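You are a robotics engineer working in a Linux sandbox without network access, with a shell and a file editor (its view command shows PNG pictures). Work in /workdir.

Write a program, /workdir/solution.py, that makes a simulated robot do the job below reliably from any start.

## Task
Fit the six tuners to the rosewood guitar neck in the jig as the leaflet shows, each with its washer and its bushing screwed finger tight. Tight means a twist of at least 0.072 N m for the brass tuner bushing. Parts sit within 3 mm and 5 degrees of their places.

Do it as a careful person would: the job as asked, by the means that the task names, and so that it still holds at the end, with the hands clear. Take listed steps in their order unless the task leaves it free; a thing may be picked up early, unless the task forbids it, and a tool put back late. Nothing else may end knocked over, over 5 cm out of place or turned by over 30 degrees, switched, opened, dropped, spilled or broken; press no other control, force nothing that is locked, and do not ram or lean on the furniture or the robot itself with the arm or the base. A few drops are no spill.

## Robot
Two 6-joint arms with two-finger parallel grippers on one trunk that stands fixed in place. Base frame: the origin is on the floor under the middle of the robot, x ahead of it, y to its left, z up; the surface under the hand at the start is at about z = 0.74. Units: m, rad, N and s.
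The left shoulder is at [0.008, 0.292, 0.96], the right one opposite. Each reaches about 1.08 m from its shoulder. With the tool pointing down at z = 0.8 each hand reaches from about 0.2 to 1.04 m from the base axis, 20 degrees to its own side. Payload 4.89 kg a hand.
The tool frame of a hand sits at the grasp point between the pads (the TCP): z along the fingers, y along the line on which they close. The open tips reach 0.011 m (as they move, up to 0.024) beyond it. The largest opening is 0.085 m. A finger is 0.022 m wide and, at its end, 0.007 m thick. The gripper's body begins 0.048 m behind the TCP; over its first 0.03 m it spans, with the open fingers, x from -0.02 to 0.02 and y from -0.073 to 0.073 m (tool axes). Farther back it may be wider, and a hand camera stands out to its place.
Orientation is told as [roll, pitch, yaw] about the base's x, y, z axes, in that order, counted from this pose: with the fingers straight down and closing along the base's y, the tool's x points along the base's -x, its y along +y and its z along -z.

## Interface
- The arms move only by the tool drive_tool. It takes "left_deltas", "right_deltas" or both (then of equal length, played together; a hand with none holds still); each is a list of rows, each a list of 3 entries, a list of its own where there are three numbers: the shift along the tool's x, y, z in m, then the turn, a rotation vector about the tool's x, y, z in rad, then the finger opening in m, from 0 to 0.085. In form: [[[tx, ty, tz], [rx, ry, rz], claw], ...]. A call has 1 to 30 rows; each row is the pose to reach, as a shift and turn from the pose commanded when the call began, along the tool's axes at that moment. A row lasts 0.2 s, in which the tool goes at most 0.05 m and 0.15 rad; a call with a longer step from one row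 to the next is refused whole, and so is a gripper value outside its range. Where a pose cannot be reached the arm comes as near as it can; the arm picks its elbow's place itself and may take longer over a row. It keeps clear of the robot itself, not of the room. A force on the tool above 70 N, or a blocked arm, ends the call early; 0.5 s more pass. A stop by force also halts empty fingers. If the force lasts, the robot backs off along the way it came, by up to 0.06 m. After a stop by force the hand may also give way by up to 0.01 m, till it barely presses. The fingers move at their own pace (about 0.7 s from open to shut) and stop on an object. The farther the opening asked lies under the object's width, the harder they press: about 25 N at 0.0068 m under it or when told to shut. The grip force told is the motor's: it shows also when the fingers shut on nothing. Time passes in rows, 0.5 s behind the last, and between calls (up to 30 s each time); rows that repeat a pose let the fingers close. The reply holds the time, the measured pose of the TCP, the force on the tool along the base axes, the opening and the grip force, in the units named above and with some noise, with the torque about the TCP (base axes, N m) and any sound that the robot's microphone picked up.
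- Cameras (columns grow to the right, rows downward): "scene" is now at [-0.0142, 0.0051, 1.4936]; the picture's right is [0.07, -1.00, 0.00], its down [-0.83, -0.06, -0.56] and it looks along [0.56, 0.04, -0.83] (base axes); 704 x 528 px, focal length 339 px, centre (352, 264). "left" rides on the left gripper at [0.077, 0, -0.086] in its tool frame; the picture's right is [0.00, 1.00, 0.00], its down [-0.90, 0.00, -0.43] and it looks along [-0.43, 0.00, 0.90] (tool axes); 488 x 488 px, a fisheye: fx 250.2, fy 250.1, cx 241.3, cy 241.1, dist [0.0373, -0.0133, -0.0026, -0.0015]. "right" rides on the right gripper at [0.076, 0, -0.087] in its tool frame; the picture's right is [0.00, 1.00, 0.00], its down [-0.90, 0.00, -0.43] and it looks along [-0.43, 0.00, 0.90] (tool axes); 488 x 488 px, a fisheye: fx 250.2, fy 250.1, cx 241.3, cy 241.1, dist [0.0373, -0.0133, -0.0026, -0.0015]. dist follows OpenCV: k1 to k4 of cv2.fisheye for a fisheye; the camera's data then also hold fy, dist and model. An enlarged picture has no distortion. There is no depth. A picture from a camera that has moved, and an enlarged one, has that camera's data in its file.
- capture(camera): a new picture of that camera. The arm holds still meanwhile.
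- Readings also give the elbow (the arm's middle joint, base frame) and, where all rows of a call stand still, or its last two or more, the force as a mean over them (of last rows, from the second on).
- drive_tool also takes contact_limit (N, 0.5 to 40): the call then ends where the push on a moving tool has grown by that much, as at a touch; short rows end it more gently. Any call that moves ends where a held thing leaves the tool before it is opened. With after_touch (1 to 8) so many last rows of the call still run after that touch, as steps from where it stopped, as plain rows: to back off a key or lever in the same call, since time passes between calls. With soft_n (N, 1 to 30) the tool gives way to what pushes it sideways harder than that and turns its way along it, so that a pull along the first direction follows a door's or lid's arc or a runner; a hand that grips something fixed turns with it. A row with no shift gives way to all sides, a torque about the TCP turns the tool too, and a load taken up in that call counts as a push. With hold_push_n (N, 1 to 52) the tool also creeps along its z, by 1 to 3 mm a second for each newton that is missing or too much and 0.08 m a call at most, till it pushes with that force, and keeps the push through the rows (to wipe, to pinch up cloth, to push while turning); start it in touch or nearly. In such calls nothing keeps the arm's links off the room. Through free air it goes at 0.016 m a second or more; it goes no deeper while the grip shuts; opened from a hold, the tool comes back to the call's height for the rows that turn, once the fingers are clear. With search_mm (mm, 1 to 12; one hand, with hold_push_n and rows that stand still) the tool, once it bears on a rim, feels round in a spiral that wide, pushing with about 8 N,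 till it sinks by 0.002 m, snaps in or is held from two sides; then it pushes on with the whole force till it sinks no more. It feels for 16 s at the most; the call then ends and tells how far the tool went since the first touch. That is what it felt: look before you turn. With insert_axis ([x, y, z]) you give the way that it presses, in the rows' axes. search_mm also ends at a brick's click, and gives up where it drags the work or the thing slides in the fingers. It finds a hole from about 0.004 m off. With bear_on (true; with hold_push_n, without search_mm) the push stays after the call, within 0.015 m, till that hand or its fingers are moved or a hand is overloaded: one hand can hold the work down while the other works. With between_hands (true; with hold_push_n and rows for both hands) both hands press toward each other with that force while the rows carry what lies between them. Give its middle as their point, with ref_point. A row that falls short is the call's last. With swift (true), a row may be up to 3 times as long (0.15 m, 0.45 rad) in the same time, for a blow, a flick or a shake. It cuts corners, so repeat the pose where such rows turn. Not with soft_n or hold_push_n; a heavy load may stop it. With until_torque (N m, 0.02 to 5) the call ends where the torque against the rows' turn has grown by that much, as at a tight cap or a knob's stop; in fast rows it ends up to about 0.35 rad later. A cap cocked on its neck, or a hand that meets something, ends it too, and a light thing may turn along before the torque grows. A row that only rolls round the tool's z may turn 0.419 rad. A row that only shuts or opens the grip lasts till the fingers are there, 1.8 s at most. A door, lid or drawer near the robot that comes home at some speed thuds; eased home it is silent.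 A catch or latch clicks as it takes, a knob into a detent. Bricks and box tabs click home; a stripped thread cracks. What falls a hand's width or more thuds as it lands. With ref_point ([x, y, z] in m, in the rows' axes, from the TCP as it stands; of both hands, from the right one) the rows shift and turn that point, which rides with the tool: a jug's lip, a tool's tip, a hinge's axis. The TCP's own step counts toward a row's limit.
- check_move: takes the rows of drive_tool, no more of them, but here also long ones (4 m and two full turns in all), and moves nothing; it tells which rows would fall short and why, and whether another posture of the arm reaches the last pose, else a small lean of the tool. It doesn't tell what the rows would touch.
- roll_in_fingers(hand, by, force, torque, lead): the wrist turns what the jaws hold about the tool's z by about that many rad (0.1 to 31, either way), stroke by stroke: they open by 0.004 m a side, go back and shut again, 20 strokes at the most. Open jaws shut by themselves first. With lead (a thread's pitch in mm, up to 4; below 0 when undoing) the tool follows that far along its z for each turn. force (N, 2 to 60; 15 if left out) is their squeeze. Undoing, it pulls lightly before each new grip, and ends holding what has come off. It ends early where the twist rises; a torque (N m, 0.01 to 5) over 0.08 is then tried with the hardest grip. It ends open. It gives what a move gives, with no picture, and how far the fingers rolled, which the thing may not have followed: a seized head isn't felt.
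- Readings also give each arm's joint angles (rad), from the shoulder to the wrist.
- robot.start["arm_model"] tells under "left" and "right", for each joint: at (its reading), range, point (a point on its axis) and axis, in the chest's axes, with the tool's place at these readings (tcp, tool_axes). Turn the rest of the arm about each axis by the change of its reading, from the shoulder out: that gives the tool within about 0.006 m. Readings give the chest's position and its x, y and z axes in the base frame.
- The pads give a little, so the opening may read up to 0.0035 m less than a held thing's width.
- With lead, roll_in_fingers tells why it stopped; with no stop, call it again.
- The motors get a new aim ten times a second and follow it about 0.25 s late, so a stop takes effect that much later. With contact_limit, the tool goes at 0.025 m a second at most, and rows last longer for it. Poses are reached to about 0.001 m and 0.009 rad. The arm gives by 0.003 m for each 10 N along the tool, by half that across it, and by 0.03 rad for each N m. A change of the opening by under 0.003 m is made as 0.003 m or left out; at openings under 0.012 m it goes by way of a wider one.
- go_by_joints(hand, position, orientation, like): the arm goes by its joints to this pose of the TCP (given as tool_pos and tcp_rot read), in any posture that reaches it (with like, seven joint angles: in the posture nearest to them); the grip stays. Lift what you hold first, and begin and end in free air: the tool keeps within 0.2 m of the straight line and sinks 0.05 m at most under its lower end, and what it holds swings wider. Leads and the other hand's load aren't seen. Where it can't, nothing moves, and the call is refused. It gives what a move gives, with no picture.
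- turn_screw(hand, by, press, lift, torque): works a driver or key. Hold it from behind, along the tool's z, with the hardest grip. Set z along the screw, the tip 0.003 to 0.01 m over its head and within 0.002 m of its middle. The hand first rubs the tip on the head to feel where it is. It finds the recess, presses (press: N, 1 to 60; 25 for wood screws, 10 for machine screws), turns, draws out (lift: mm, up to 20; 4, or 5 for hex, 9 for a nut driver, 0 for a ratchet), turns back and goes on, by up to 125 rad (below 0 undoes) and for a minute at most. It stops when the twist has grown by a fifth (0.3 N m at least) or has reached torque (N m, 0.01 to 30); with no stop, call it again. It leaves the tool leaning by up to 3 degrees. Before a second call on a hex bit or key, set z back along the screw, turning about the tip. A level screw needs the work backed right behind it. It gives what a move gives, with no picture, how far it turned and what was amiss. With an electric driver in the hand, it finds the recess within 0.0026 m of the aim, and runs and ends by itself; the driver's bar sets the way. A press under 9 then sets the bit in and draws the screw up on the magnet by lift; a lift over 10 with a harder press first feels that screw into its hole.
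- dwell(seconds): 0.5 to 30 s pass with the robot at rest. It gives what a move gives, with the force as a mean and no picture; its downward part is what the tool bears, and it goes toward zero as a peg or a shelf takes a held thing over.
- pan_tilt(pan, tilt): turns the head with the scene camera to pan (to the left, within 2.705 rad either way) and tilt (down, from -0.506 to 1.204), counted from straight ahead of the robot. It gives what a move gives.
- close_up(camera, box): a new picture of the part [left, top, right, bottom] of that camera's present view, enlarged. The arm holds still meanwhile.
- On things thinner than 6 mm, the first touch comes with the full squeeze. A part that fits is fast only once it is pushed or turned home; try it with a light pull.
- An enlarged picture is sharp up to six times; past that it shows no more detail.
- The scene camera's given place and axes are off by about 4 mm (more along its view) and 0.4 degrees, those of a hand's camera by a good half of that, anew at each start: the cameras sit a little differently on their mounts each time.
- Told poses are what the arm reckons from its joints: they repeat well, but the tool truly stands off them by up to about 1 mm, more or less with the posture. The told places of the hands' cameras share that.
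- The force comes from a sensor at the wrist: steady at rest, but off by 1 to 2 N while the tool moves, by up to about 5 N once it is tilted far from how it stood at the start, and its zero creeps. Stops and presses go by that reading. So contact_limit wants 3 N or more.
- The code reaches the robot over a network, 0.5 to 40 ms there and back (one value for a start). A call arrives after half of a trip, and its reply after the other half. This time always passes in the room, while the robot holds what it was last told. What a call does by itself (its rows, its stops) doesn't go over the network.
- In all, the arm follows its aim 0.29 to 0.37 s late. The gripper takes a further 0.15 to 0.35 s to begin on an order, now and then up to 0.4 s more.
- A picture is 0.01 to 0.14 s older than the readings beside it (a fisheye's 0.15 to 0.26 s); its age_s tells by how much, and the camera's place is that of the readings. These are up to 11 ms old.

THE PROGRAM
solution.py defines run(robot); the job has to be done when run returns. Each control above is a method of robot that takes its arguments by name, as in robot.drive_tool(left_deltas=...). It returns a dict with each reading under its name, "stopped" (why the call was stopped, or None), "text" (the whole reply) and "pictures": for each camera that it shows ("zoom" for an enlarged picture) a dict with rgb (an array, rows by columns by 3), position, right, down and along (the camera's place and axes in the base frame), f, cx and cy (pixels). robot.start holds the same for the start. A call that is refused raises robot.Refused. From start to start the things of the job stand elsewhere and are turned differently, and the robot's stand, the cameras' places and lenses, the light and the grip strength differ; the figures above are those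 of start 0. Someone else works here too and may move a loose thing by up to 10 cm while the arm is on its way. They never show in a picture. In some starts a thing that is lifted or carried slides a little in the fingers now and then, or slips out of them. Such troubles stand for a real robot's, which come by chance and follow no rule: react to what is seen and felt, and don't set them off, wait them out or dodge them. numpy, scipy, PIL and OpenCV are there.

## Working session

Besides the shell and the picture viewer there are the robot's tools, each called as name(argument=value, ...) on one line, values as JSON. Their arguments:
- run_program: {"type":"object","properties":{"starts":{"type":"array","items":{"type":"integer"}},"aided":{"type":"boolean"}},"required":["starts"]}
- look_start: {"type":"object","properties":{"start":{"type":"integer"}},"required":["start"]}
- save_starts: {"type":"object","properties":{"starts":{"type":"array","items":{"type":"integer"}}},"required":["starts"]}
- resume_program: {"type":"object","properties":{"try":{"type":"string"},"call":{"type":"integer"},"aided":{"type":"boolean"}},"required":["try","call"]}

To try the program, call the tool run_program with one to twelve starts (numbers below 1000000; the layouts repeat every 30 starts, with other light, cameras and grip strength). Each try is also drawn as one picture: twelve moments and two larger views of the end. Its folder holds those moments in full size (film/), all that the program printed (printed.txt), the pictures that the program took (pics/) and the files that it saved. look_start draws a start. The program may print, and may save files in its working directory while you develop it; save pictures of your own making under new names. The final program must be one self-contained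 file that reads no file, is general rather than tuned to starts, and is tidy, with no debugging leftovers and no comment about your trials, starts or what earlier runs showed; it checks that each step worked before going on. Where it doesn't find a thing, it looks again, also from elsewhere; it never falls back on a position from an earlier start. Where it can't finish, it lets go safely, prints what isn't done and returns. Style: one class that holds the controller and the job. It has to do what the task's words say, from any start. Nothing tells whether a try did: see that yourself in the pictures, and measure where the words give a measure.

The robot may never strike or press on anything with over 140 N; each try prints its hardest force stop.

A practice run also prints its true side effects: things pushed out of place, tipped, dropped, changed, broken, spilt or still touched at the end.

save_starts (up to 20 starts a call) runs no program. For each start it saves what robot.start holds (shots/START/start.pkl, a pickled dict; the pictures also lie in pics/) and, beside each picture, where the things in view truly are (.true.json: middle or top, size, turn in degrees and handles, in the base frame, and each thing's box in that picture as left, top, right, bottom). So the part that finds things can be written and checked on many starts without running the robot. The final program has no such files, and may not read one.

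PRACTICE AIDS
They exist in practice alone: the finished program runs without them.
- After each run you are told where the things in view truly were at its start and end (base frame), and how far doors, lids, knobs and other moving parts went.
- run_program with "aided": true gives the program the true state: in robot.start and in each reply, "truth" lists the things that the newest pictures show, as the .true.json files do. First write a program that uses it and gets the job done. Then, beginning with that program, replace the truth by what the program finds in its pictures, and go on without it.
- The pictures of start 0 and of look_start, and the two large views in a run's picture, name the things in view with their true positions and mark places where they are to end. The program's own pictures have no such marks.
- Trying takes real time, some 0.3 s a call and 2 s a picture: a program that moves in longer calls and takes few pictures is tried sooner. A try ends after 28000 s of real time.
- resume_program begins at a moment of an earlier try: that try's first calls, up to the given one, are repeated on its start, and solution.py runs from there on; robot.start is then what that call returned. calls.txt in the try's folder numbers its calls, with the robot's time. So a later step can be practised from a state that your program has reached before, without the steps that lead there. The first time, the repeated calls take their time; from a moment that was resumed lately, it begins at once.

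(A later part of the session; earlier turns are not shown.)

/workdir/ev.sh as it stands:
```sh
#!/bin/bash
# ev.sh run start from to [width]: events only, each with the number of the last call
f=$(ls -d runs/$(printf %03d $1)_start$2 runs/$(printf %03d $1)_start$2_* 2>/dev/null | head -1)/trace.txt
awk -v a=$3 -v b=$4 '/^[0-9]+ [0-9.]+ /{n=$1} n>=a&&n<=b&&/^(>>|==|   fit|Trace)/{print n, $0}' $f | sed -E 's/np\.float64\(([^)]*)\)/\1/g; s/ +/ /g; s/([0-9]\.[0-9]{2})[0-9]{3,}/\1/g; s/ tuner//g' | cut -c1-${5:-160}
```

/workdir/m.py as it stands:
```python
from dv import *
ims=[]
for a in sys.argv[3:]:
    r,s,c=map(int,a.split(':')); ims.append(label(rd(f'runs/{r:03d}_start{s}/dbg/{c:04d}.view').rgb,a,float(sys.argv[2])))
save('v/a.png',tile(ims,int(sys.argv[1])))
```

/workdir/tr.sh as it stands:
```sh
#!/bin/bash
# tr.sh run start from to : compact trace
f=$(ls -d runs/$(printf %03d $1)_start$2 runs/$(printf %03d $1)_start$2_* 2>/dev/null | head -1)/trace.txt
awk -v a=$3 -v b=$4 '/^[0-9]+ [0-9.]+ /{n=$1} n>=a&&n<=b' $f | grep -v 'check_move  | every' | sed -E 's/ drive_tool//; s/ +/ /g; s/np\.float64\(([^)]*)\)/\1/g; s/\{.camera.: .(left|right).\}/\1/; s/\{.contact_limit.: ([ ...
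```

```bash
cd /workdir && echo "== 155"; ./ev.sh 36 155 1150 1260 200; ./tr.sh 36 155 1185 1215 180; echo "== 169"; ./ev.sh 36 169 790 860 200; ./tr.sh 36 169 812 835 180
```

```text
== 155
1165 == checkpoint 1165 ('fit_bushing', (4,))
1170 fit 1170_291 [ 0.06 0.01 0. -0. 0. 16.89 0. 0. ] [0.95]
1170 fit 1170_292 [ 0.05 0.14 -0. -0. 0. -8.87 0. 0. ] [0.73]
1170 fit 1170_293 [ -0.1 1.43 -0. -0. -0. -41.32 0. 0. ] [0.23]
1170 fit 1170_294 [-0.16 1.08 -0. -0. -0. 32.63 0. 0. ] [0.18]
1170 >> close [('bushing', 0.95), ('tilted bushing', 0.73), ('upright bushing', 0.23), ('upended bushing', 0.18)]
1175 fit 1175_295 [ -0.01 0.1 -0.14 -0. -0. -33.34 -0.01 -0.16] [0.95 0.78]
1175 fit 1175_296 [ 0.29 -0. -0.66 -0. -0. -5.29 -0.29 0.38] [0.75 0.56]
1175 >> fits [('bushing', 0.7, 0.78), ('tilted bushing', 0.2, 0.56)]
1175 fit 1175_297 [-0.03 -0.01 0. -0. 0. -7.86 0. 0. ] [0.81]
1190 >> top [ 0.45 0.3 14. ]
1191 >> bore [0.05 0.55 0. ]
1193 >> sunk 9.91 [0. 0. 0.]
1206 fit 1206_298 [ 0.28 0.2 6.22 -0.25 -2.42 -151.28 0.01 0.14] [0.31 0.38]
1206 fit 1206_299 [ 0.78 -0.33 6.03 -2.41 6.64 56.19 -0.27 0. ] [0.31 0.48]
1206 fit 1206_300 [ 0.36 -0.37 3.18 1. 1.93 70.89 -0.15 0.08] [0.32 0.38]
1206 fit 1206_301 [ 0.98 -0.84 3.17 -2.35 -3.98 66.72 -0.86 0.13] [0.31 0.77]
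1206 fit 1206_302 [ 0.23 -0.33 -0.7 4.03 -0.73 67.99 -0.08 -0. ] [0.31 0.4 ]
1206 fit 1206_303 [ 0.38 -0.12 0.59 6.24 -11.59 83.03 -0.03 0.47] [0.32 0.77]
1206 >> head [ 0.3597 -0.3746 11.1816] 4.06 0.32
1206 >> TROUBLE the bushing does not stand on its post
1206 == checkpoint 1206 ('fit_bushing', (4,))
1214 fit 1214_304 [ 0.47 0.3 6.41 -0.49 -1.65 7.39 -0.12 -0.06] [0.37 0.31]
1214 fit 1214_305 [ 0.5 -0.36 5.67 -10.48 0.49 57.1 0.37 -0.12] [0.45 0.42]
1214 fit 1214_306 [ 0.12 0.11 4.08 0.1 -1.54 -123.5 0.08 0. ] [0.37 0.46]
1214 fit 1214_307 [ 0.36 0.34 4.16 -3.23 -12.03 87.18 0.17 -0.63] [0.83 0.82]
1214 fit 1214_308 [ 0.05 0.01 0.89 5.86 1.02 -359.28 0.15 0.17] [0.45 0.48]
1214 fit 1214_309 [ 0.33 0.32 0.21 -2.99 -12.14 87.38 0.18 -0.57] [0.83 0.78]
1214 >> head [ 0.3579 0.3447 12.1556] 34.99 0.81
1241 fit 1241_310 [ 0.48 -0.97 -0.64 1.03 -2.08 -450.77 -0.06 1.41] [0.7 0.82]
1241 fit 1241_311 [ 0.46 -0.93 -0.58 14.4 -19.44 78.52 -0.06 1.34] [0.69 0.83]
1241 fit 1241_312 [ 0.45 -0.93 -4.56 0.23 -2.23 -451.51 -0.06 1.33] [0.7 0.82]
1241 fit 1241_313 [ 0.43 -0.91 -4.52 14.03 -19.5 78.01 -0.06 1.29] [0.69 0.83]
1241 fit 1241_314 [ 0.42 -0.87 -8.46 20.32 -16.13 -440.23 -0.07 1.22] [0.69 0.81]
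1241 fit 1241_315 [ 0.4 -0.88 -8.46 13.72 -19.65 77.41 -0.06 1.23] [0.69 0.83]
1241 >> head [ 0.4821 -0.9655 3.359 ] -25.82 0.69
1257 >> twists [0. 0.117 0.117 0.157 0.157]
1260 == checkpoint 1260 ('fit_bushing', (5,))
1185 1802.2 l [ 387.4 362.4 863.9 -1595. -787. 2. ] w14.1 g25.1 F[-0.3, -1.7, -0.6] M[0.2, -0.09, 0.02] 
1187 1806.8 l [401. 265.8 860.7 265. 139. 6. ] w14.1 g25.1 F[-0.4, 0.4, 0.4] M[-0.02, -0.08, 0.01] 
1188 1810.3 l [ 411.2 198.1 858.6 1571. 785. 2. ] w13.7 g24.5 F[-0.4, -0.9, 0.1] M[0.2, -0.1, 0.04] 
1189 1811.8 l [ 410.8 198.2 851.9 1571. 783. 1. ] w13.7 g25.3 F[-0.1, -1.4, 0.3] M[0.27, -0.08, 0.02] 
1190 1811.8 close_up left
>> top [ 0.45 0.3 14. ]
1191 1811.8 close_up left
>> bore [0.05 0.55 0. ]
1192 1813.4 l [ 411.4 224.1 834.8 1569. 783. 1. ] w13.7 g24.8 F[-0.6, -1.7, -0.1] M[0.26, -0.13, 0.05] 
1193 1815.8 CL6 l [ 411.5 224.1 822.8 1569. 783. 1. ] w13.7 g25.2 F[0.1, -1.6, 1.2] M[0.27, -0.08, 0.01] 
>> sunk 9.918153922813142 [0. 0. 0.]
1194 1817.6 l [ 411.5 224.1 822.8 1569. 783. 1. ] w18.6 g0.0 F[-0.4, -1.5, 0.3] M[0.27, -0.11, 0.04] 
1195 1818.9 l [ 411.4 224.1 822.8 1569. 783. 1. ] w18.6 g0.1 F[-0.3, -1.3, 0.3] M[0.26, -0.1, 0.04] 
1196 1820.0 l [ 411.1 224. 852.6 1571. 783. 0. ] w18.6 g0.1 F[-0.5, -1.4, -0.6] M[0.17, -0.12, 0.03] 
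1198 1820.8 l [ 411.1 224. 858.5 1569. 783. 0. ] w18.6 g0.1 F[-0.4, -1.4, -0.5] M[0.17, -0.12, 0.03] 
1199 1823.7 l [410.9 205.4 859.5 874. 0. -2. ] w22.0 g0.0 F[-0.4, 0.0, 0.6] M[0.04, -0.08, -0.01] 
1200 1825.2 l [410.7 205.4 851.4 874. 0. -2. ] w22.0 g0.1 F[-0.1, -0.4, 0.8] M[0.08, -0.05, 0.0] 
1201 1825.2 close_up left
1203 1826.1 l [410.7 205.4 858.9 874. 0. -2. ] w22.0 g0.1 F[-0.4, -0.6, 0.1] M[0.11, -0.08, -0.01] 
1204 1829.4 l [ 411. 204.9 859.2 -871. -2. -4. ] w22.0 g0.1 F[-0.7, -0.6, 0.4] M[0.12, -0.13, 0.0] 
1205 1830.9 l [ 410.8 204.7 851.1 -869. -2. -4. ] w22.0 g0.2 F[0.0, -0.3, 0.7] M[0.07, -0.02, 0.01] 
1206 1830.9 close_up left
 fit 1206_298 [ 0.28 0.2 6.22 -0.25 -2.42 -151.28 0.01 0.14] [0.31 0.38]
 fit 1206_299 [ 0.78 -0.33 6.03 -2.41 6.64 56.19 -0.27 0. ] [0.31 0.48]
 fit 1206_300 [ 0.36 -0.37 3.18 1. 1.93 70.89 -0.15 0.08] [0.32 0.38]
 fit 1206_301 [ 0.98 -0.84 3.17 -2.35 -3.98 66.72 -0.86 0.13] [0.31 0.77]
 fit 1206_302 [ 0.23 -0.33 -0.7 4.03 -0.73 67.99 -0.08 -0. ] [0.31 0.4 ]
 fit 1206_303 [ 0.38 -0.12 0.59 6.24 -11.59 83.03 -0.03 0.47] [0.32 0.77]
>> head [ 0.3597 -0.3746 11.1816] 4.061798883601167 0.3218390804597701
>> TROUBLE the bushing does not stand on its post
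== checkpoint 1206 ('fit_bushing', (4,))
1208 1832.7 l [ 410.8 204.6 851.1 -878. 5. 2. ] w22.0 g0.0 F[0.2, -0.4, 0.6] M[0.08, 0.0, 0.0] 
1209 1832.7 close_up left
1211 1833.6 l [ 410.9 204.6 859.1 -878. 5. 2. ] w22.0 g0.1 F[-0.1, -1.0, 0.2] M[0.17, -0.03, -0.02] 
1212 1836.9 l [411.1 205.4 859.1 867. 0. 3. ] w22.0 g0.0 F[-0.5, -0.6, 0.6] M[0.12, -0.11, 0.0] 
1213 1838.4 l [411. 204.9 851.3 866. 0. 3. ] w22.0 g0.1 F[0.2, -0.6, 0.8] M[0.12, 0.0, 0.01] 
1214 1838.4 close_up left
 fit 1214_304 [ 0.47 0.3 6.41 -0.49 -1.65 7.39 -0.12 -0.06] [0.37 0.31]
 fit 1214_305 [ 0.5 -0.36 5.67 -10.48 0.49 57.1 0.37 -0.12] [0.45 0.42]
 fit 1214_306 [ 0.12 0.11 4.08 0.1 -1.54 -123.5 0.08 0. ] [0.37 0.46]
 fit 1214_307 [ 0.36 0.34 4.16 -3.23 -12.03 87.18 0.17 -0.63] [0.83 0.82]
 fit 1214_308 [ 0.05 0.01 0.89 5.86 1.02 -359.28 0.15 0.17] [0.45 0.48]
 fit 1214_309 [ 0.33 0.32 0.21 -2.99 -12.14 87.38 0.18 -0.57] [0.83 0.78]
>> head [ 0.3579 0.3447 12.1556] 34.99750491235387 0.8160919540229885
== 169
807 >> twists [0. 0.08 0.11 0.11 0.12 0.16 0.13 0.19 0.2 ]
810 == checkpoint 810 ('fit_bushing', (1,))
815 fit 0815_242 [-0.12 0.38 0. -0. -0. 95.37 0. 0. ] [0.78]
815 fit 0815_243 [ 0.69 0.4 0. 0. 0. 114.24 0. 0. ] [0.65]
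815 fit 0815_244 [ 0.22 -0.26 -0. 0. 0. -76.57 0. 0. ] [0.72]
815 fit 0815_245 [ 0.3 0.8 -0. 0. 0. 116.42 0. 0. ] [0.83]
815 fit 0815_246 [ 0.17 0.38 -0. -0. 0. 24.28 0. 0. ] [0.25]
815 fit 0815_247 [ 0.66 -0.43 -0. 0. 0. -52.31 0. 0. ] [0.17]
815 fit 0815_248 [ 0.39 0.93 -0. -0. 0. -60.5 0. 0. ] [0.21]
815 fit 0815_249 [ 0.04 -0.18 -0. 0. -0. -97.69 0. 0. ] [0.14]
815 >> close [('bushing', 0.78), ('bushing', 0.65), ('tilted bushing', 0.72), ('tilted bushing', 0.83), ('upright bushing', 0.25), ('upright bushing', 0.17), ('upended bushing', 0.21), ('upended bushi
815 >> grasps left [(15.1, 30, 0, -9), (15.1, 210, 0, 9), (18.8, 30, 0, -7), (18.8, 210, 0, 7)]
824 fit 0824_250 [ -0.03 0.27 -0.57 0. 0. -10.69 0.12 -0.4 ] [0.74 0.84]
824 fit 0824_251 [ 0.32 0.21 -0.85 -0. 0. -58.79 0.04 -0.46] [0.71 0.53]
824 >> fits [('bushing', 0.8, 0.74), ('tilted bushing', -0.1, 0.53)]
824 fit 0824_252 [-0.09 -0.06 0. 0. 0. -5.2 0. 0. ] [0.84]
828 >> TROUBLE the fingers do not hold the part
831 == checkpoint 831 ('fit_bushing', (1,))
840 fit 0840_253 [ 1.12 -0.02 3.49 0.27 0.21 -127.08 0. 0. ] [0.05 0.1 ]
840 fit 0840_254 [ 0.15 0.15 5.09 -0.19 0.65 10.3 -0.03 0.12] [0.05 0.09]
840 fit 0840_255 [ 0.98 -0.06 -0.26 0.45 -0.14 -191.35 -0.06 -0.07] [0.03 0.08]
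840 fit 0840_256 [ -0.07 0.12 1.32 -0.06 -0.1 -10.81 0.11 0.04] [0.06 0.1 ]
840 fit 0840_257 [ -0.31 0.02 -2.76 -0.23 0.52 144.17 -0.02 -0.04] [0.05 0.07]
840 fit 0840_258 [-0.18 0.24 -2.41 -0.42 -0.03 -7.89 0.12 -0.02] [0.07 0.09]
840 >> head [-0.1801 0.2441 9.5919] 29.54 0.06
845 >> seen [('tilted bushing', [0.257, -0.067, 0.749], 0.39), ('bushing', [0.244, -0.128, 0.749], 0.37), ('bushing', [0.236, -0.116, 0.749], 0.31), ('toppled5', [0.528, 0.22, 0.749], 0.65)]
849 fit 0849_259 [ 0.15 0.2 -0. -0. 0. -56.49 0. 0. ] [0.77]
849 fit 0849_260 [ -0.47 -0.04 -0. 0. -0. -56.67 0. 0. ] [0.78]
849 fit 0849_261 [ 0.14 -0.31 -0. 0. 0. -16.27 0. 0. ] [0.27]
849 fit 0849_262 [ 0.37 -1.16 0. 0. 0. 23.21 0. 0. ] [0.25]
849 >> close [('bushing', 0.77), ('tilted bushing', 0.78), ('upright bushing', 0.27), ('upended bushing', 0.25)]
849 >> grasps left [(0.5, 90, 0, 0), (1.8, 90, 0, 7), (1.8, 270, 0, 0), (2.0, 75, 0, 0)]
858 fit 0858_263 [-0.2 -0.15 -0.85 0. -0. -6.22 0.26 0.27] [0.79 0.79]
858 fit 0858_264 [ 0.42 -0.03 -0.05 0. -0. -8.13 -0.52 -0.11] [0.79 0.71]
858 >> fits [('bushing', -0.1, 0.79), ('tilted bushing', -0.5, 0.71)]
858 fit 0858_265 [-0. 0.01 -0. 0. -0. 2.41 0. 0. ] [0.75]
813 1034.5 l [ 362.4 61.5 858.2 -1086. -17. 7. ] w22.3 g0.1 F[-1.1, 0.1, -1.1] M[0.0, -0.14, -0.05] 
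814 1037.0 l [ 244.6 -124.5 855.7 -1243. 143. -2. ] w22.3 g0.0 F[-0.9, 0.5, -1.3] M[-0.03, -0.1, -0.06] 
815 1037.0 close_up left
 fit 0815_242 [-0.12 0.38 0. -0. -0. 95.37 0. 0. ] [0.78]
 fit 0815_243 [ 0.69 0.4 0. 0. 0. 114.24 0. 0. ] [0.65]
 fit 0815_244 [ 0.22 -0.26 -0. 0. 0. -76.57 0. 0. ] [0.72]
 fit 0815_245 [ 0.3 0.8 -0. 0. 0. 116.42 0. 0. ] [0.83]
 fit 0815_246 [ 0.17 0.38 -0. -0. 0. 24.28 0. 0. ] [0.25]
 fit 0815_247 [ 0.66 -0.43 -0. 0. 0. -52.31 0. 0. ] [0.17]
 fit 0815_248 [ 0.39 0.93 -0. -0. 0. -60.5 0. 0. ] [0.21]
 fit 0815_249 [ 0.04 -0.18 -0. 0. -0. -97.69 0. 0. ] [0.14]
>> close [('bushing', 0.78), ('bushing', 0.65), ('tilted bushing', 0.72), ('tilted bushing', 0.83), ('upright bushing', 0.25), ('upright bushing', 0.17), ('upended bushing', 0.21),
>> grasps left [(15.1, 30, 0, -9), (15.1, 210, 0, 9), (18.8, 30, 0, -7), (18.8, 210, 0, 7)]
819 1041.1 l [ 441.1 224.9 986.3 -473. 142. 0. ] w22.3 g0.1 F[-1.1, 0.4, -1.3] M[-0.02, -0.14, -0.05] 
820 1041.1 close_up left
822 1043.8 l [211.5 -64.4 858.4 119. -5. 5. ] w22.3 g0.1 F[-1.1, 0.7, -0.5] M[-0.08, -0.14, -0.04] 
823 1045.5 l [212.1 -64.2 794.7 117. -4. 2. ] w22.3 g0.0 F[-0.8, -0.4, -0.7] M[0.07, -0.09, -0.04] 
824 1045.5 close_up left
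 fit 0824_250 [ -0.03 0.27 -0.57 0. 0. -10.69 0.12 -0.4 ] [0.74 0.84]
 fit 0824_251 [ 0.32 0.21 -0.85 -0. 0. -58.79 0.04 -0.46] [0.71 0.53]
>> fits [('bushing', 0.8, 0.74), ('tilted bushing', -0.1, 0.53)]
 fit 0824_252 [-0.09 -0.06 0. 0. 0. -5.2 0. 0. ] [0.84]
825 1046.5 l [212.6 -64.7 804. 100. -4. 0. ] w22.3 g0.0 F[-1.0, 0.4, -1.5] M[-0.04, -0.13, -0.05] 
826 1049.4 CL3.0 l [212.6 -65. 773.5 100. -2. 2. ] w22.3 g0.0 F[-1.0, 0.2, -0.3] M[-0.01, -0.14, -0.04] 
827 1050.8 l [212.6 -65. 773.5 100. -2. 2. ] w0.0 g20.3 F[-1.0, 0.3, 0.0] M[-0.02, -0.13, -0.03] 
828 1052.1 l [212.7 -65. 773.5 100. -4. 2. ] w0.0 g20.1 F[-0.8, 0.2, 0.2] M[0.0, -0.11, -0.05] 
>> TROUBLE the fingers do not hold the part
829 1053.5 l [212.6 -65. 773.5 100. -4. 2. ] w22.1 g0.0 F[-0.9, 0.4, -0.1] M[-0.04, -0.12, -0.04] 
830 1054.8 l [212.6 -65. 773.5 100. -4. 2. ] w22.1 g0.0 F[-1.1, 0.0, -0.6] M[0.02, -0.15, -0.04] 
831 1056.4 l [212.5 -64.6 858.1 100. -4. 2. ] w22.1 g0.1 F[-1.1, 0.9, -0.9] M[-0.11, -0.14, -0.06] 
== checkpoint 831 ('fit_bushing', (1,))
833 1058.3 l [363.1 105.2 858.4 872. 0. -2. ] w22.1 g0.0 F[-0.9, 0.1, -0.7] M[0.0, -0.12, -0.04] 
834 1059.7 l [363. 105.2 850.3 872. 0. -2. ] w22.1 g0.1 F[-0.6, 0.6, -0.7] M[-0.08, -0.07, -0.05] 
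835 1059.7 close_up left
```

```bash
cd /workdir && ./ev.sh 36 151 1400 1560 220; ls runs/036_start151/dbg | awk -F. '$1>1400 && $1<1560' | tr '\n' ' '
```

```text
1401 fit 1401_353 [ 0.23 0.66 -0.76 -8.65 -0.29 -393.91 0.3 -0.97] [0.98 0.79]
1401 fit 1401_354 [ 0.24 0.67 -0.77 -9.24 1.71 127.64 0.3 -0.98] [0.98 0.8 ]
1401 fit 1401_355 [ 0.21 0.64 -4.7 -8.75 0.35 -393.43 0.31 -0.92] [0.96 0.8 ]
1401 fit 1401_356 [ 0.21 0.65 -4.71 -9.23 2.3 127.93 0.3 -0.93] [0.96 0.8 ]
1401 fit 1401_357 [ 0.18 0.62 -8.63 -8.89 0.86 -393.36 0.31 -0.87] [0.96 0.79]
1401 fit 1401_358 [ 0.18 0.63 -8.64 -9.2 3.17 127.99 0.31 -0.88] [0.96 0.8 ]
1401 >> head [0.2376 0.667 3.2274] 37.31 0.8
1415 >> twists [0. 0.117 0.117 0.127 0.157 0.147]
1418 == checkpoint 1418 ('fit_bushing', (5,))
1427 >> seen [('toppled5', [0.491, 0.359, 0.749], 0.63)]
1433 >> seen [('toppled5', [0.491, 0.359, 0.749], 0.63)]
1439 >> seen [('toppled5', [0.491, 0.359, 0.749], 0.63)]
1445 >> seen [('toppled5', [0.491, 0.359, 0.749], 0.63)]
1449 >> seen [('toppled5', [0.491, 0.359, 0.749], 0.63)]
1453 >> seen [('toppled5', [0.491, 0.359, 0.749], 0.63)]
1457 >> seen [('toppled5', [0.491, 0.359, 0.749], 0.63)]
1462 >> seen [('toppled5', [0.491, 0.359, 0.749], 0.63)]
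1462 >> TROUBLE no loose bushing is to be seen
1462 == checkpoint 1462 ('fit_bushing', (5,))
1471 fit 1471_359 [0. 0. 0. 0. 0. 0. 0. 0.] [0. 0.]
1471 fit 1471_360 [0. 0. 0. 0. 0. 0. 0. 0.] [0. 0.]
1471 fit 1471_361 [0. 0. 0. 0. 0. 0. 0. 0.] [0. 0.]
1471 fit 1471_362 [0. 0. 0. 0. 0. 0. 0. 0.] [0. 0.]
1471 fit 1471_363 [0. 0. 0. 0. 0. 0. 0. 0.] [0. 0.]
1471 fit 1471_364 [0. 0. 0. 0. 0. 0. 0. 0.] [0. 0.]
1471 >> head [0. 0. 4.] 0.0 0.0
1476 >> seen [('toppled5', [0.491, 0.359, 0.749], 0.63)]
1486 >> seen [('toppled5', [0.491, 0.359, 0.749], 0.63)]
1492 >> seen [('toppled5', [0.491, 0.359, 0.749], 0.63)]
1498 >> seen [('toppled5', [0.491, 0.359, 0.749], 0.63)]
1504 >> seen [('toppled5', [0.491, 0.359, 0.749], 0.63)]
1508 >> seen [('toppled5', [0.491, 0.359, 0.749], 0.63)]
1512 >> seen [('toppled5', [0.491, 0.359, 0.749], 0.63)]
1516 >> seen [('toppled5', [0.491, 0.359, 0.749], 0.63)]
1521 >> seen [('toppled5', [0.491, 0.359, 0.749], 0.63)]
1521 >> TROUBLE no loose bushing is to be seen
1521 == checkpoint 1521 ('fit_bushing', (5,))
1530 fit 1530_365 [0. 0. 0. 0. 0. 0. 0. 0.] [0. 0.]
1530 fit 1530_366 [0. 0. 0. 0. 0. 0. 0. 0.] [0. 0.]
1530 fit 1530_367 [-0.03 -0.05 -0.25 -0.01 -0.03 12.15 -0. -0.01] [0.01 0. ]
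1530 fit 1530_368 [0. 0. 0. 0. 0. 0. 0. 0.] [0. 0.]
1530 fit 1530_369 [0. 0. 0. 0. 0. 0. 0. 0.] [0. 0.]
1530 fit 1530_370 [0. 0. 0. 0. 0. 0. 0. 0.] [0. 0.]
1530 >> head [0. 0. 4.] 0.0 0.0
1535 >> seen [('toppled5', [0.491, 0.359, 0.749], 0.63)]
1539 >> seen [('toppled5', [0.491, 0.359, 0.749], 0.63)]
1545 >> seen [('toppled5', [0.491, 0.359, 0.749], 0.63)]
1551 >> seen [('toppled5', [0.491, 0.359, 0.749], 0.63)]
1555 >> seen [('toppled5', [0.491, 0.359, 0.749], 0.63)]
1559 >> seen [('toppled5', [0.491, 0.359, 0.749], 0.63)]
1401.view 1401_353.jpg 1401_354.jpg 1401_355.jpg 1401_356.jpg 1401_357.jpg 1401_358.jpg 1418.state 1427.view 1433.view 1439.view 1445.view 1449.view 1453.view 1457.view 1462.state 1462.view 1466.view 1471.view 1471_359.jpg 1471_360.jpg 1471_361.jpg 1471_362.jpg 1471_363.jpg 1471_364.jpg 1476.view 1486.view 1492.view 1498.view 1504.view 1508.view 1512.view 1516.view 1521.state 1521.view 1525.view 1530.view 1530_365.jpg 1530_366.jpg 1530_367.jpg 1530_368.jpg 1530_369.jpg 1530_370.jpg 1535.view 1539.view 1545.view 1551.view 1555.view 1559.view 
```

```bash
cd /workdir && python3 m.py 4 0.7 36:151:1427 36:151:1433 36:151:1439 36:151:1445 36:151:1449 36:151:1453 36:151:1457 36:151:1462 && ./ev.sh 36 151 1559 1640 220 | grep -v " fit "
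```

```text
1559 >> seen [('toppled5', [0.491, 0.359, 0.749], 0.63)]
1563 >> seen [('toppled5', [0.491, 0.359, 0.749], 0.63)]
1568 >> seen [('toppled5', [0.491, 0.359, 0.749], 0.63)]
1575 >> seen [('upright bushing', [0.211, -0.077, 0.749], 0.71), ('toppled5', [0.491, 0.359, 0.749], 0.63)]
1579 >> close [('bushing', 0.21), ('bushing', 0.27), ('tilted bushing', 0.23), ('tilted bushing', 0.25), ('upright bushing', 0.31), ('upright bushing', 0.47), ('upended bushing', 0.49), ('upended bushing', 0.92)]
1579 >> grasps left [(1.8, 345, 0, -5), (2.5, 15, 0, -5), (2.8, 0, 0, -7), (2.9, 195, 0, 7)]
1588 >> fits [('upright bushing', -14.1, 0.43), ('upended bushing', -8.7, 0.82)]
1606 == checkpoint 1606 ('fit_bushing', (5,))
1612 >> close [('bushing', 0.63), ('tilted bushing', 0.94), ('upright bushing', 0.33), ('upended bushing', 0.33)]
1612 >> grasps left [(0.0, 0, 0, 0), (0.0, 180, 0, 0), (0.5, 90, 0, 0), (0.7, 0, 0, -5)]
1621 >> fits [('bushing', 0.1, 0.65), ('tilted bushing', -0.1, 0.94)]
1636 == checkpoint 1636 ('fit_bushing', (5,))
```

View /workdir/v/a.png

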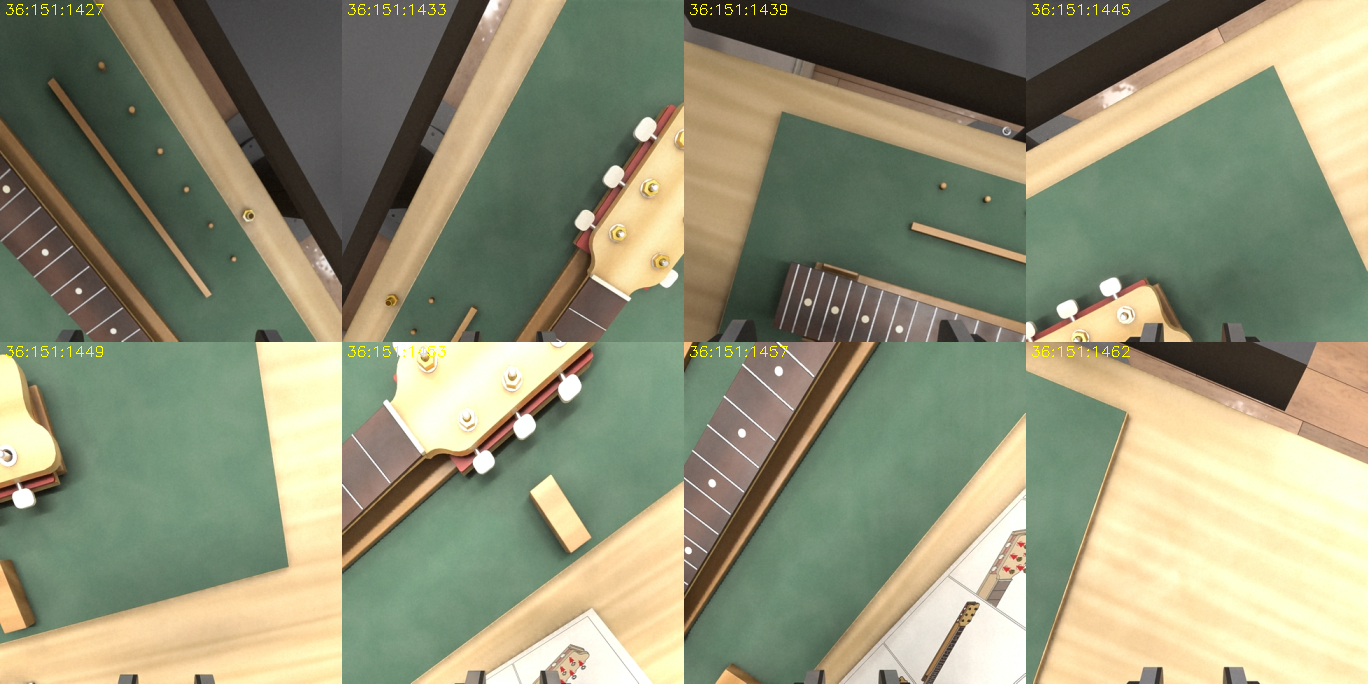

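```bash
cd /workdir && ./tr.sh 36 161 1270 1345 230 | grep -v "^ fit"
```

```text
1270 1770.5 r [ 382.5 -276.4 858.9 417. 275. 0. ] w68.8 g0.0 F[0.1, -1.4, -0.3] M[0.14, 0.02, -0.07] 
1271 1773.9 r [ 720.5 -350.6 1079.3 -4. 4. 2. ] w68.8 g0.2 F[-0.3, -0.5, -0.4] M[0.04, -0.06, -0.03] 
>> grasps left [(2.2, 270, 18, -7), (3.1, 30, 0, 0), (3.2, 195, 18, -7), (3.3, 210, 0, 5)]
1272 1773.9 check_move | left hand would fall short: row 7 (row 7: the arm would meet the other arm; short by 0.012 m and 0.035 rad; another posture of the arm reaches the last pose)
1276 1776.2 l [ 446.7 340.5 982.9 -201. 138. -3. ] w21.8 g0.1 F[-0.9, 0.8, 1.3] M[-0.11, -0.14, 0.01] 
1277 1776.2 close_up left
1278 1776.2 check_move | left hand would fall short: row 6 (row 6: the arm would meet the other arm; short by 0.008 m and 0.035 rad; another posture of the arm reaches the last pose)
1280 1777.3 l [ 471.6 335.7 982.5 -201. 2. -2. ] w18.9 g0.0 F[-0.1, 1.0, 1.0] M[-0.16, -0.01, 0.01] 
1281 1781.4 l [ 304.1 -289.8 859.3 -2353. 2. 2. ] w18.9 g0.0 F[-0.7, 0.0, 0.2] M[0.0, -0.07, -0.01] 
1282 1782.7 l [ 309.8 -304.1 859.9 -2353. 288. 4. ] w18.9 g0.0 F[-0.6, 0.9, 0.2] M[-0.13, -0.08, -0.09] 
1283 1784.3 l [ 308.8 -305.2 807. -2353. 288. 4. ] w18.9 g0.1 F[-0.2, -0.1, 0.7] M[-0.03, 0.04, -0.02] 
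1284 1784.3 close_up left
>> fits [('bushing', -2.0, 0.76), ('tilted bushing', -5.8, 0.67)]
1285 1785.5 l [ 307.6 -304.2 806.7 -2370. 300. 3. ] w18.9 g0.1 F[-0.5, 0.3, 0.3] M[-0.06, -0.02, -0.06] 
1286 1788.3 CL3.0 l [ 307.8 -304.4 776.4 -2370. 300. 3. ] w18.9 g0.2 F[-0.3, 0.5, 0.7] M[-0.1, 0.0, -0.05] 
1287 1789.6 l [ 307.8 -304.4 776.5 -2370. 300. 3. ] w14.4 g28.6 F[-0.5, 0.3, 0.6] M[-0.09, -0.04, -0.06] 
1288 1790.9 l [ 307.8 -304.4 776.5 -2370. 300. 3. ] w14.4 g28.7 F[-0.1, 0.4, 0.8] M[-0.09, 0.02, -0.04] 
1289 1792.4 l [ 307.7 -304.5 806.3 -2370. 300. 3. ] w14.4 g28.5 F[-0.1, 0.2, -0.1] M[-0.03, 0.02, -0.04] 
1290 1792.4 check_move | left hand would fall short: row 1 (row 1: the arm would meet the other arm; short by 0.008 m and 0.0 rad; another posture of the arm reaches the last pose)
1291 1792.4 check_move | left hand would fall short: row 1 (row 1: the arm would meet the other arm; short by 0.008 m and 0.0 rad; another posture of the arm reaches the last pose)
1292 1792.4 check_move | left hand would fall short: row 1 (row 1: the arm would meet the other arm; short by 0.008 m and 0.0 rad; another posture of the arm reaches the last pose)
1293 1792.4 check_move | left hand would fall short: row 1 (row 1: the arm would meet the other arm; short by 0.008 m and 0.0 rad; another posture of the arm reaches the last pose)
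1294 1792.4 check_move | left hand would fall short: row 1 (row 1: the arm would meet the other arm; short by 0.008 m and 0.0 rad; another posture of the arm reaches the last pose)
1295 1792.4 check_move | left hand would fall short: row 1 (row 1: the arm would meet the other arm; short by 0.008 m and 0.0 rad; another posture of the arm reaches the last pose)
1296 1792.4 check_move | left hand would fall short: row 1 (row 1: the arm would meet the other arm; short by 0.008 m and 0.0 rad; another posture of the arm reaches the last pose)
1297 1792.4 check_move | left hand would fall short: row 1 (row 1: the arm would meet the other arm; short by 0.008 m and 0.0 rad; another posture of the arm reaches the last pose)
1298 1792.4 check_move | left hand would fall short: row 1 (row 1: the arm would meet the other arm; short by 0.008 m and 0.0 rad; another posture of the arm reaches the last pose)
1299 1792.4 check_move | left hand would fall short: row 1 (row 1: the arm would meet the other arm; short by 0.008 m and 0.0 rad; another posture of the arm reaches the last pose)
1300 1792.4 check_move | left hand would fall short: row 1 (row 1: the arm would meet the other arm; short by 0.008 m and 0.0 rad; another posture of the arm reaches the last pose)
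1301 1792.4 check_move | left hand would fall short: row 1 (row 1: the arm would meet the other arm; short by 0.008 m and 0.0 rad; another posture of the arm reaches the last pose)
1302 1792.4 check_move | left hand would fall short: row 1 (row 1: the arm would meet the other arm; short by 0.008 m and 0.0 rad; another posture of the arm reaches the last pose)
1303 1792.4 check_move | left hand would fall short: row 1 (row 1: the arm would meet the other arm; short by 0.008 m and 0.0 rad; another posture of the arm reaches the last pose)
>> TROUBLE the bushing cannot be put down
1304 1793.8 l [ 308.6 -304.2 851.2 -2370. 300. 3. ] w14.4 g28.5 F[0.1, 0.2, 0.1] M[-0.04, 0.04, -0.03] | left hand out of reach, approached as far as the arm can: row 3 (row 3: the arm would meet the other arm; short by 0.008 m an
1305 1794.7 l [ 308.5 -304.2 851.1 -2370. 300. 3. ] w14.4 g28.5 F[-0.2, 0.0, 0.2] M[-0.01, 0.0, -0.04] 
1306 1799.3 CL3 l [ 308.5 -304.2 812.2 -2370. 300. 3. ] w14.4 g28.8 F[-0.5, -0.3, 0.3] M[0.04, -0.02, -0.02] 
1307 1803.9 CL3 l [ 307.6 -304.7 776.6 -2370. 300. 3. ] w14.4 g28.6 F[-0.7, 0.3, 1.0] M[-0.05, -0.07, -0.06] | TOUCH
1308 1805.2 l [ 307.6 -304.7 776.5 -2370. 300. 3. ] w24.1 g0.0 F[-0.8, 0.6, 0.2] M[-0.09, -0.07, -0.07] 
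1309 1806.5 l [ 307.6 -304.7 776.5 -2370. 300. 3. ] w24.1 g0.0 F[-0.7, 0.4, 0.5] M[-0.07, -0.06, -0.06] 
1310 1808.2 l [ 308.6 -304.1 851.1 -2370. 300. 3. ] w24.1 g0.0 F[-0.5, 0.3, 0.7] M[-0.07, -0.03, -0.07] | left hand out of reach, approached as far as the arm can: row 5 (row 5: the arm would meet the other arm; short by 0.008 m a
== checkpoint 1310 ('fit_bushing', (3,))
1312 1811.5 l [ 410.3 162.2 845.6 -874. -4. -16. ] w21.1 g0.2 F[-0.7, 0.6, 0.1] M[-0.06, -0.08, -0.02] 
>> TROUBLE the left arm was stopped on its way
1313 1812.3 l [ 409.9 161.4 858.9 -874. 2. -14. ] w21.1 g0.0 F[-0.9, 0.7, 0.2] M[-0.11, -0.11, -0.03] 
== checkpoint 1313 ('fit_bushing', (3,))
1315 1813.8 l [ 410.8 161.1 851.1 -868. 2. -2. ] w21.1 g0.0 F[-0.3, 1.0, 0.1] M[-0.14, -0.01, -0.01] 
1316 1813.8 close_up left
1318 1814.7 l [ 410.7 160.9 858.7 -868. 2. -2. ] w21.1 g0.1 F[-1.0, 0.2, 0.7] M[-0.01, -0.14, -0.02] 
1319 1818.0 l [410.8 160.8 858.9 874. -2. 2. ] w21.1 g0.0 F[-0.5, 0.8, 0.5] M[-0.11, -0.06, -0.01] 
1320 1819.5 l [410.7 160.8 851. 873. -2. 2. ] w21.1 g0.0 F[-0.6, 0.2, 1.2] M[-0.03, -0.08, -0.01] 
1321 1819.5 close_up left
>> head [0. 0. 4.] 0.0 0.0
1324 1820.8 l [411. 160.7 858.2 873. -2. 2. ] w21.1 g0.1 F[0.1, 0.9, 0.3] M[-0.12, 0.03, -0.02] 
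1325 1824.4 l [ 436.9 171.4 1032.3 -580. 143. 4. ] w21.1 g0.0 F[-0.1, 0.7, 1.0] M[-0.1, -0.02, 0.0] 
1326 1824.4 close_up left
>> seen [('toppled tuner5', [0.523, 0.341, 0.749], 0.63)]
1329 1827.3 l [ 295.1 -10.4 983.3 -1066. 136. 4. ] w21.1 g0.0 F[-0.2, 0.9, 0.5] M[-0.13, -0.02, -0.01] 
1330 1827.3 close_up left
>> seen [('toppled tuner5', [0.523, 0.341, 0.749], 0.63)]
1332 1831.3 l [ 380.3 429.9 1080. -4. 0. 3. ] w21.1 g0.1 F[-0.5, -0.4, 0.7] M[0.06, -0.06, -0.02] 
1335 1834.6 r [ 377.2 -275.1 953.8 424. 405. -2. ] w68.8 g0.1 F[0.3, -2.7, 0.2] M[0.28, 0.01, -0.16] 
1336 1834.6 close_up right
>> seen [('bushing', [0.311, -0.309, 0.749], 0.75), ('toppled tuner5', [0.523, 0.341, 0.749], 0.63)]
1339 1836.3 r [ 382.1 -277. 859.3 417. 283. 2. ] w68.8 g0.0 F[0.1, -2.3, 0.1] M[0.26, -0.01, -0.1] 
1340 1837.8 r [ 382.2 -277.1 838.2 417. 281. 2. ] w68.8 g0.0 F[0.1, -2.1, 0.4] M[0.23, -0.02, -0.09] 
1341 1837.8 close_up right
>> close [('bushing', 0.97), ('tilted bushing', 0.72), ('upright bushing', 0.26), ('upended bushing', 0.24)]
1343 1839.0 r [ 382. -277.1 858.6 417. 279. 0. ] w68.8 g0.0 F[-0.1, -1.3, -0.2] M[0.12, -0.01, -0.08] 
1344 1842.4 r [ 720.4 -349.9 1079. 0. 5. -3. ] w68.8 g0.0 F[-0.3, -0.3, -0.3] M[0.01, -0.07, -0.02] 
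>> grasps left [(1.0, 90, 0, 0), (1.5, 0, 0, 0), (1.5, 0, 0, -5), (1.8, 15, 0, -5)]
```

```bash
cd /workdir && ./tr.sh 36 156 352 400 260 | grep -v "^ fit"; cat devtail.py | head -70
```

```text
352 353.4 l [ 770.5 184.8 895.5 -321. 140. 2. ] w40.0 g0.0 F[-0.6, 1.1, -0.2] M[-0.15, -0.06, 0.01] 
353 353.4 close_up left
>> close [('neck', 1.0)]
355 356.0 l [ 714.3 100.6 858.1 -1567. 4. -2. ] w60.0 g0.1 F[0.0, 0.9, 0.0] M[-0.11, 0.01, 0.0] 
356 357.4 l [ 713.9 100.3 843.3 -1566. 4. -2. ] w60.0 g0.1 F[-0.2, 0.2, 0.2] M[-0.03, -0.01, -0.03] 
358 361.2 r [ 713.8 -229.7 858.4 1569. 3. 3. ] w68.8 g0.1 F[-0.6, 0.1, -0.5] M[-0.03, -0.08, -0.03] 
359 363.4 r [ 713.9 -229.8 842.5 1569. 3. 3. ] w68.8 g0.2 F[0.5, 0.5, 1.3] M[-0.07, 0.08, -0.01] 
360 363.4 close_up left
>> neck [713.6486 205.5372 789.3295] 0.0009244495381336892 1.0
361 366.4 CL4 l [ 714.1 100.5 798.3 -1566. 4. -2. ] w60.0 g0.0 F[-0.7, 0.4, 0.3] M[-0.05, -0.09, -0.01] r [ 714. -229. 797.6 1569. 3. 3. ] w68.8 g0.0 F[-0.7, 0.8, 0.7] M[-0.09, -0.11, 0.0] 
362 368.4 l [ 713.8 100.5 798.2 -1569. 2. 0. ] w43.5 g26.5 F[-1.1, 0.6, 0.0] M[-0.08, -0.17, -0.01] r [ 714.1 -228.9 797.8 1572. -4. 2. ] w53.1 g26.5 F[-0.2, 0.9, 1.0] M[-0.09, -0.02, 0.0] 
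363 369.5 l [ 713.8 100.5 798.2 -1569. 2. 0. ] w43.5 g26.5 F[-0.9, 0.8, 1.0] M[-0.09, 0.34, -0.03] r [ 714.1 -228.9 797.8 1572. -4. 2. ] w53.1 g27.4 F[-0.9, 0.5, 1.0] M[0.0, -0.66, -0.01] 
364 371.0 l [ 714.1 100.5 848. -1569. 0. 0. ] w43.5 g26.9 F[-0.7, -0.2, -4.1] M[0.07, -0.08, -0.06] r [ 713.6 -229.5 847.2 1572. -4. 0. ] w42.9 g0.0 F[-0.5, 0.4, 0.1] M[-0.06, -0.07, -0.03] | the held thing left the tool; the commanded pose is now the measured
>> TROUBLE the neck was stopped on its way
365 372.3 l [ 713.9 100.5 858.3 -1569. -2. 0. ] w43.5 g26.2 F[0.0, -0.3, -3.4] M[0.05, 0.02, -0.05] r [ 714.3 -229.6 858.6 1572. -4. 0. ] w0.0 g20.1 F[0.1, 0.7, 0.2] M[-0.1, 0.01, -0.04] 
366 373.1 l [ 713.9 100.5 858.4 -1569. -2. 0. ] w43.5 g26.9 F[0.0, -0.4, -3.5] M[0.07, 0.04, -0.05] r [ 714.2 -229.6 858.6 1572. -4. 0. ] w0.0 g20.9 F[0.0, 0.6, 0.2] M[-0.07, 0.0, -0.04] 
367 377.7 CL3 l [ 713.7 101. 822.3 -1567. -2. 0. ] w43.5 g26.6 F[0.3, -0.8, -3.6] M[0.08, 0.02, 0.05] r [ 714.4 -229.6 823.4 1572. -4. 2. ] w0.0 g20.6 F[-0.1, 0.6, 0.8] M[-0.1, -0.03, -0.01] | TOUCH
368 378.9 l [ 713.7 101. 822.4 -1567. -2. 0. ] w53.1 g0.0 F[0.1, -0.4, -0.1] M[0.07, 0.03, -0.04] r [ 714.4 -229.6 823.4 1572. -4. 0. ] w22.1 g0.0 F[0.0, 0.9, 0.6] M[-0.12, 0.01, -0.02] 
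369 380.1 l [ 713.7 101.1 822.3 -1567. -2. 0. ] w53.1 g0.1 F[0.2, -0.4, 0.0] M[0.05, 0.06, -0.04] r [ 714.4 -229.6 823.4 1572. -4. 0. ] w22.1 g0.1 F[0.2, 0.9, 0.5] M[-0.13, 0.03, -0.02] 
370 381.0 l [ 713.7 100.8 858.4 -1567. -2. 0. ] w53.1 g0.0 F[0.1, -0.2, -1.2] M[0.04, 0.02, -0.03] 
371 382.0 r [ 713.9 -229.1 858.6 1572. -4. 0. ] w22.1 g0.1 F[-0.4, 0.5, 0.0] M[-0.09, -0.05, -0.04] 
== checkpoint 371 ('lower_neck', ())
373 385.6 r [ 720.3 -349.8 1080.1 -3. -2. 2. ] w22.1 g0.1 F[-0.5, 0.8, 0.1] M[-0.12, -0.08, -0.03] 
376 388.8 l [ 642.3 178.6 1013.7 -390. 141. -3. ] w53.1 g0.1 F[-0.6, 0.7, -0.3] M[-0.09, -0.06, -0.02] 
377 388.8 close_up left
>> seen []
380 390.8 l [ 773.9 182.5 1025.1 -316. 138. 0. ] w53.1 g0.1 F[0.0, 0.7, -0.2] M[-0.09, 0.03, -0.02] 
381 390.8 close_up left
>> seen [('neck', [0.713, 0.209, 0.789], 0.52)]
384 392.9 l [ 770.4 188.1 895.3 -316. 136. 0. ] w53.1 g0.1 F[-0.5, 0.5, 0.4] M[-0.08, -0.05, 0.0] 
385 392.9 close_up left
>> close [('neck', 1.0)]
387 395.6 l [ 713.4 102.6 858.6 -1564. 0. 0. ] w59.2 g0.1 F[0.2, 0.5, 0.2] M[-0.06, 0.03, -0.02] 
388 396.9 l [ 713.5 103.3 843. -1564. 2. 0. ] w59.2 g0.0 F[-0.3, -0.1, 0.2] M[0.0, -0.03, -0.01] 
390 399.9 r [ 714.7 -227.3 858.4 1576. 4. 4. ] w68.8 g0.0 F[-0.5, 0.6, 0.2] M[-0.08, -0.07, -0.02] 
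391 401.3 r [ 715.1 -227.3 842.9 1572. 2. 2. ] w68.8 g0.1 F[0.3, 0.3, 1.2] M[-0.05, 0.06, -0.02] 
392 401.3 close_up left
>> neck [713.2473 207.5656 789.2905] 0.004615463267827933 1.0
393 404.3 CL4 l [ 714.4 102.5 798.4 -1564. 2. 0. ] w59.2 g0.1 F[-0.3, 0.0, 0.3] M[0.0, -0.04, -0.02] r [ 715.2 -227.6 798.5 1581. 2. 4. ] w68.8 g0.1 F[-0.5, 0.4, 0.5] M[-0.06, -0.07, -0.01] 
394 406.3 l [ 714.1 102.4 798.2 -1564. 2. 0. ] w43.5 g26.6 F[0.5, -0.1, 0.5] M[0.06, 0.43, -0.02] r [ 715.2 -227.7 798.5 1581. 2. 2. ] w53.1 g26.6 F[-0.8, -0.1, 0.7] M[0.07, -0.53, 0.02] 
395 407.4 l [ 714. 102.4 798.2 -1565. 2. 0. ] w43.5 g26.9 F[0.0, -0.4, -0.4] M[0.07, -0.39, -0.04] r [ 715.2 -227.6 798.5 1581. 2. 2. ] w53.1 g27.0 F[-1.2, 0.0, 2.4] M[-0.07, 0.38, -0.11] 
396 409.4 l [ 713.7 102.9 847.7 -1565. 2. -2. ] w43.5 g26.5 F[0.0, -0.1, -3.2] M[-0.02, 0.32, 0.01] r [ 715. -227.5 847.5 1581. 2. 4. ] w53.1 g26.7 F[-0.6, 0.6, -2.3] M[-0.11, -0.39, 0.09] 
397 412.4 l [ 587.7 99.7 848.1 -1569. 0. 0. ] w43.5 g27.1 F[-0.4, -1.5, -3.0] M[0.0, 0.09, -0.08] r [ 587.1 -230.7 848. 1576. 0. 0. ] w53.1 g26.9 F[0.7, 1.8, -1.6] M[-0.01, -0.05, -0.23] 
398 412.4 close_up left
>> neck miss [ 0.9747 -0.7335 8.0857] [ 1.1356 4.4556 -3.0553] 0.9264069264069265
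399 413.8 l [ 586.3 100.5 839.4 -1566. 0. 0. ] w43.5 g27.4 F[-0.5, -2.9, -3.2] M[0.04, -0.41, 0.0] r [ 587.1 -229.9 840.3 1581. 0. 0. ] w53.1 g26.9 F[-0.5, 3.8, -0.5] M[-0.03, 0.29, 0.0] 
400 413.8 close_up left
>> neck miss [-0.8968 0.0134 -1.1828] [0.13 4.7339 2.0911] 0.8869565217391304


# ======================================================== development harness
import pickle, base64, zlib, os, time, traceback
np.set_printoptions(precision=4, suppress=True, linewidth=200)
_trace = open('trace.txt', 'w')
def _say(*a): print(*a, file=_trace, flush=True)
os.makedirs('dbg', exist_ok=True)
_count = [0]
def _dump(o): return zlib.compress(pickle.dumps(o), 1)
_fit = fit_outlines
def fit_outlines(images, scene, guess, spread, reaches, **k):
    x, shares = _fit(images, scene, guess, spread, reaches, **k)
    ims = {}
    for view, parts, hiding in scene(x):
        im = ims.setdefault(id(view.rgb), view.rgb.copy())
        a, b, s, n = outline(view, parts, hiding, 4); uv = project(view, np.vstack(parts))
        for u, v in np.round(uv[a] + (uv[b] - uv[a]) * s[:, None]).astype(int):
            if 0 <= u < im.shape[1] and 0 <= v < im.shape[0]: im[v, u] = (255, 0, 255)
    _count[0] += 1
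    cv2.imwrite(f'dbg/{_calls[0]:04d}_{_count[0]}.jpg', np.hstack(list(ims.values()))[..., ::-1], [1, 92])
    _say(f'   fit {_calls[0]:04d}_{_count[0]}', np.round((x - np.array(guess)) * 1000, 2), np.round(shares, 2))
    return x, shares
_calls = [0]
class Dev(TunerFitter):
    def call(self, name, **a):
        _calls[0] += 1
        r = super().call(name, **a)
        o = {k: v for k, v in a.items() if 'deltas' not in k and k != 'box'}
        line = f'{_calls[0]} {self.now["clock"]} {name} {o or ""}'
        for h in (LEFT, RIGHT):
            if name != 'check_move' and (h + '_deltas' in a or a.get('hand') == h):
                n = self.now
                line += f' {h[0]} {np.round(self.pose(h) * 1000, 1)} w{n[h + "_width"] * 1000:.1f} g{n[h + "_finger_force"]} F{n[h + "_wrist_force"]} M{n[h + "_moment"]}'
        extra = [l for l in r['text'].split('\n') if not l.startswith(('clock', 'left_', 'right_', 'chest', 'head pan', 'left joints', 'right joints'))]
        if name not in ('close_up', 'capture'): line += ' | ' + ' '.join(extra)[:430].replace('the force on the tool changed by as much as was asked; the commanded pose now lies on the row\'s line, as far along as the tool got', 'TOUCH')
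        _say(line)
        if name == 'close_up' and r.get('truth'): _say('T', [(t['name'][-7:], t['centre'], t['yaw'], t['tilt'], t['foot_top_z']) for t in r['truth'] if ('bushing' in t['name'] or 'washer' in t['name']) and t['centre'][2] > .78])
        return r
    def look(self, *a):
        v = super().look(*a)
        open(f'dbg/{_calls[0]:04d}.view', 'wb').write(_dump(v))
        return v
    def note(self, *a): _say('>>', *a)
    def keep(self, name, *o): open(f'dbg/{name}.pkl', 'wb').write(_dump(o))
    def checkpoint(self, name):
        st = {k: v for k, v in vars(self).items() if k not in ('robot', 'now')}
        st['lens'] = {h: {**l, 'rgb': np.zeros((l['rgb'].shape[0], 0))} for h, l in self.lens.items()}
        f = open(f'dbg/{_calls[0]:04d}.state', 'wb'); p = _P(f); p.dump((st, _calls[0])); f.close()
        _say('== checkpoint', _calls[0], name)
_KINDS = {v.name: v for v in list(globals().values()) if isinstance(v, SimpleNamespace) and hasattr(v, 'tint')}
for _n, _k in enumerate(TOPPLED): _k.name += str(_n); _KINDS[_k.name] = _k
class _P(pickle.Pickler):
    def persistent_id(self, o): return o.name if isinstance(o, SimpleNamespace) and hasattr(o, 'tint') else None
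class _U(pickle.Unpickler):
    def persistent_load(self, n): return _KINDS[n]
def run(robot):
    import io
    if _STATE:
        job = Dev.__new__(Dev); st, _calls[0] = _U(io.BytesIO(base64.b64decode(_STATE))).load()
        vars(job).update(staging=None, setbacks=0, dice=np.random.default_rng(0)); vars(job).update(st); job.robot = robot; job.now = robot.start
        if 'left_tool_pos' not in job.now: job.now = robot.dwell(seconds=0.5)
    else: job = Dev(robot)
    try: _MAIN(job)
    except Exception: _say(traceback.format_exc()); raise
def _MAIN(job): job.work()
```

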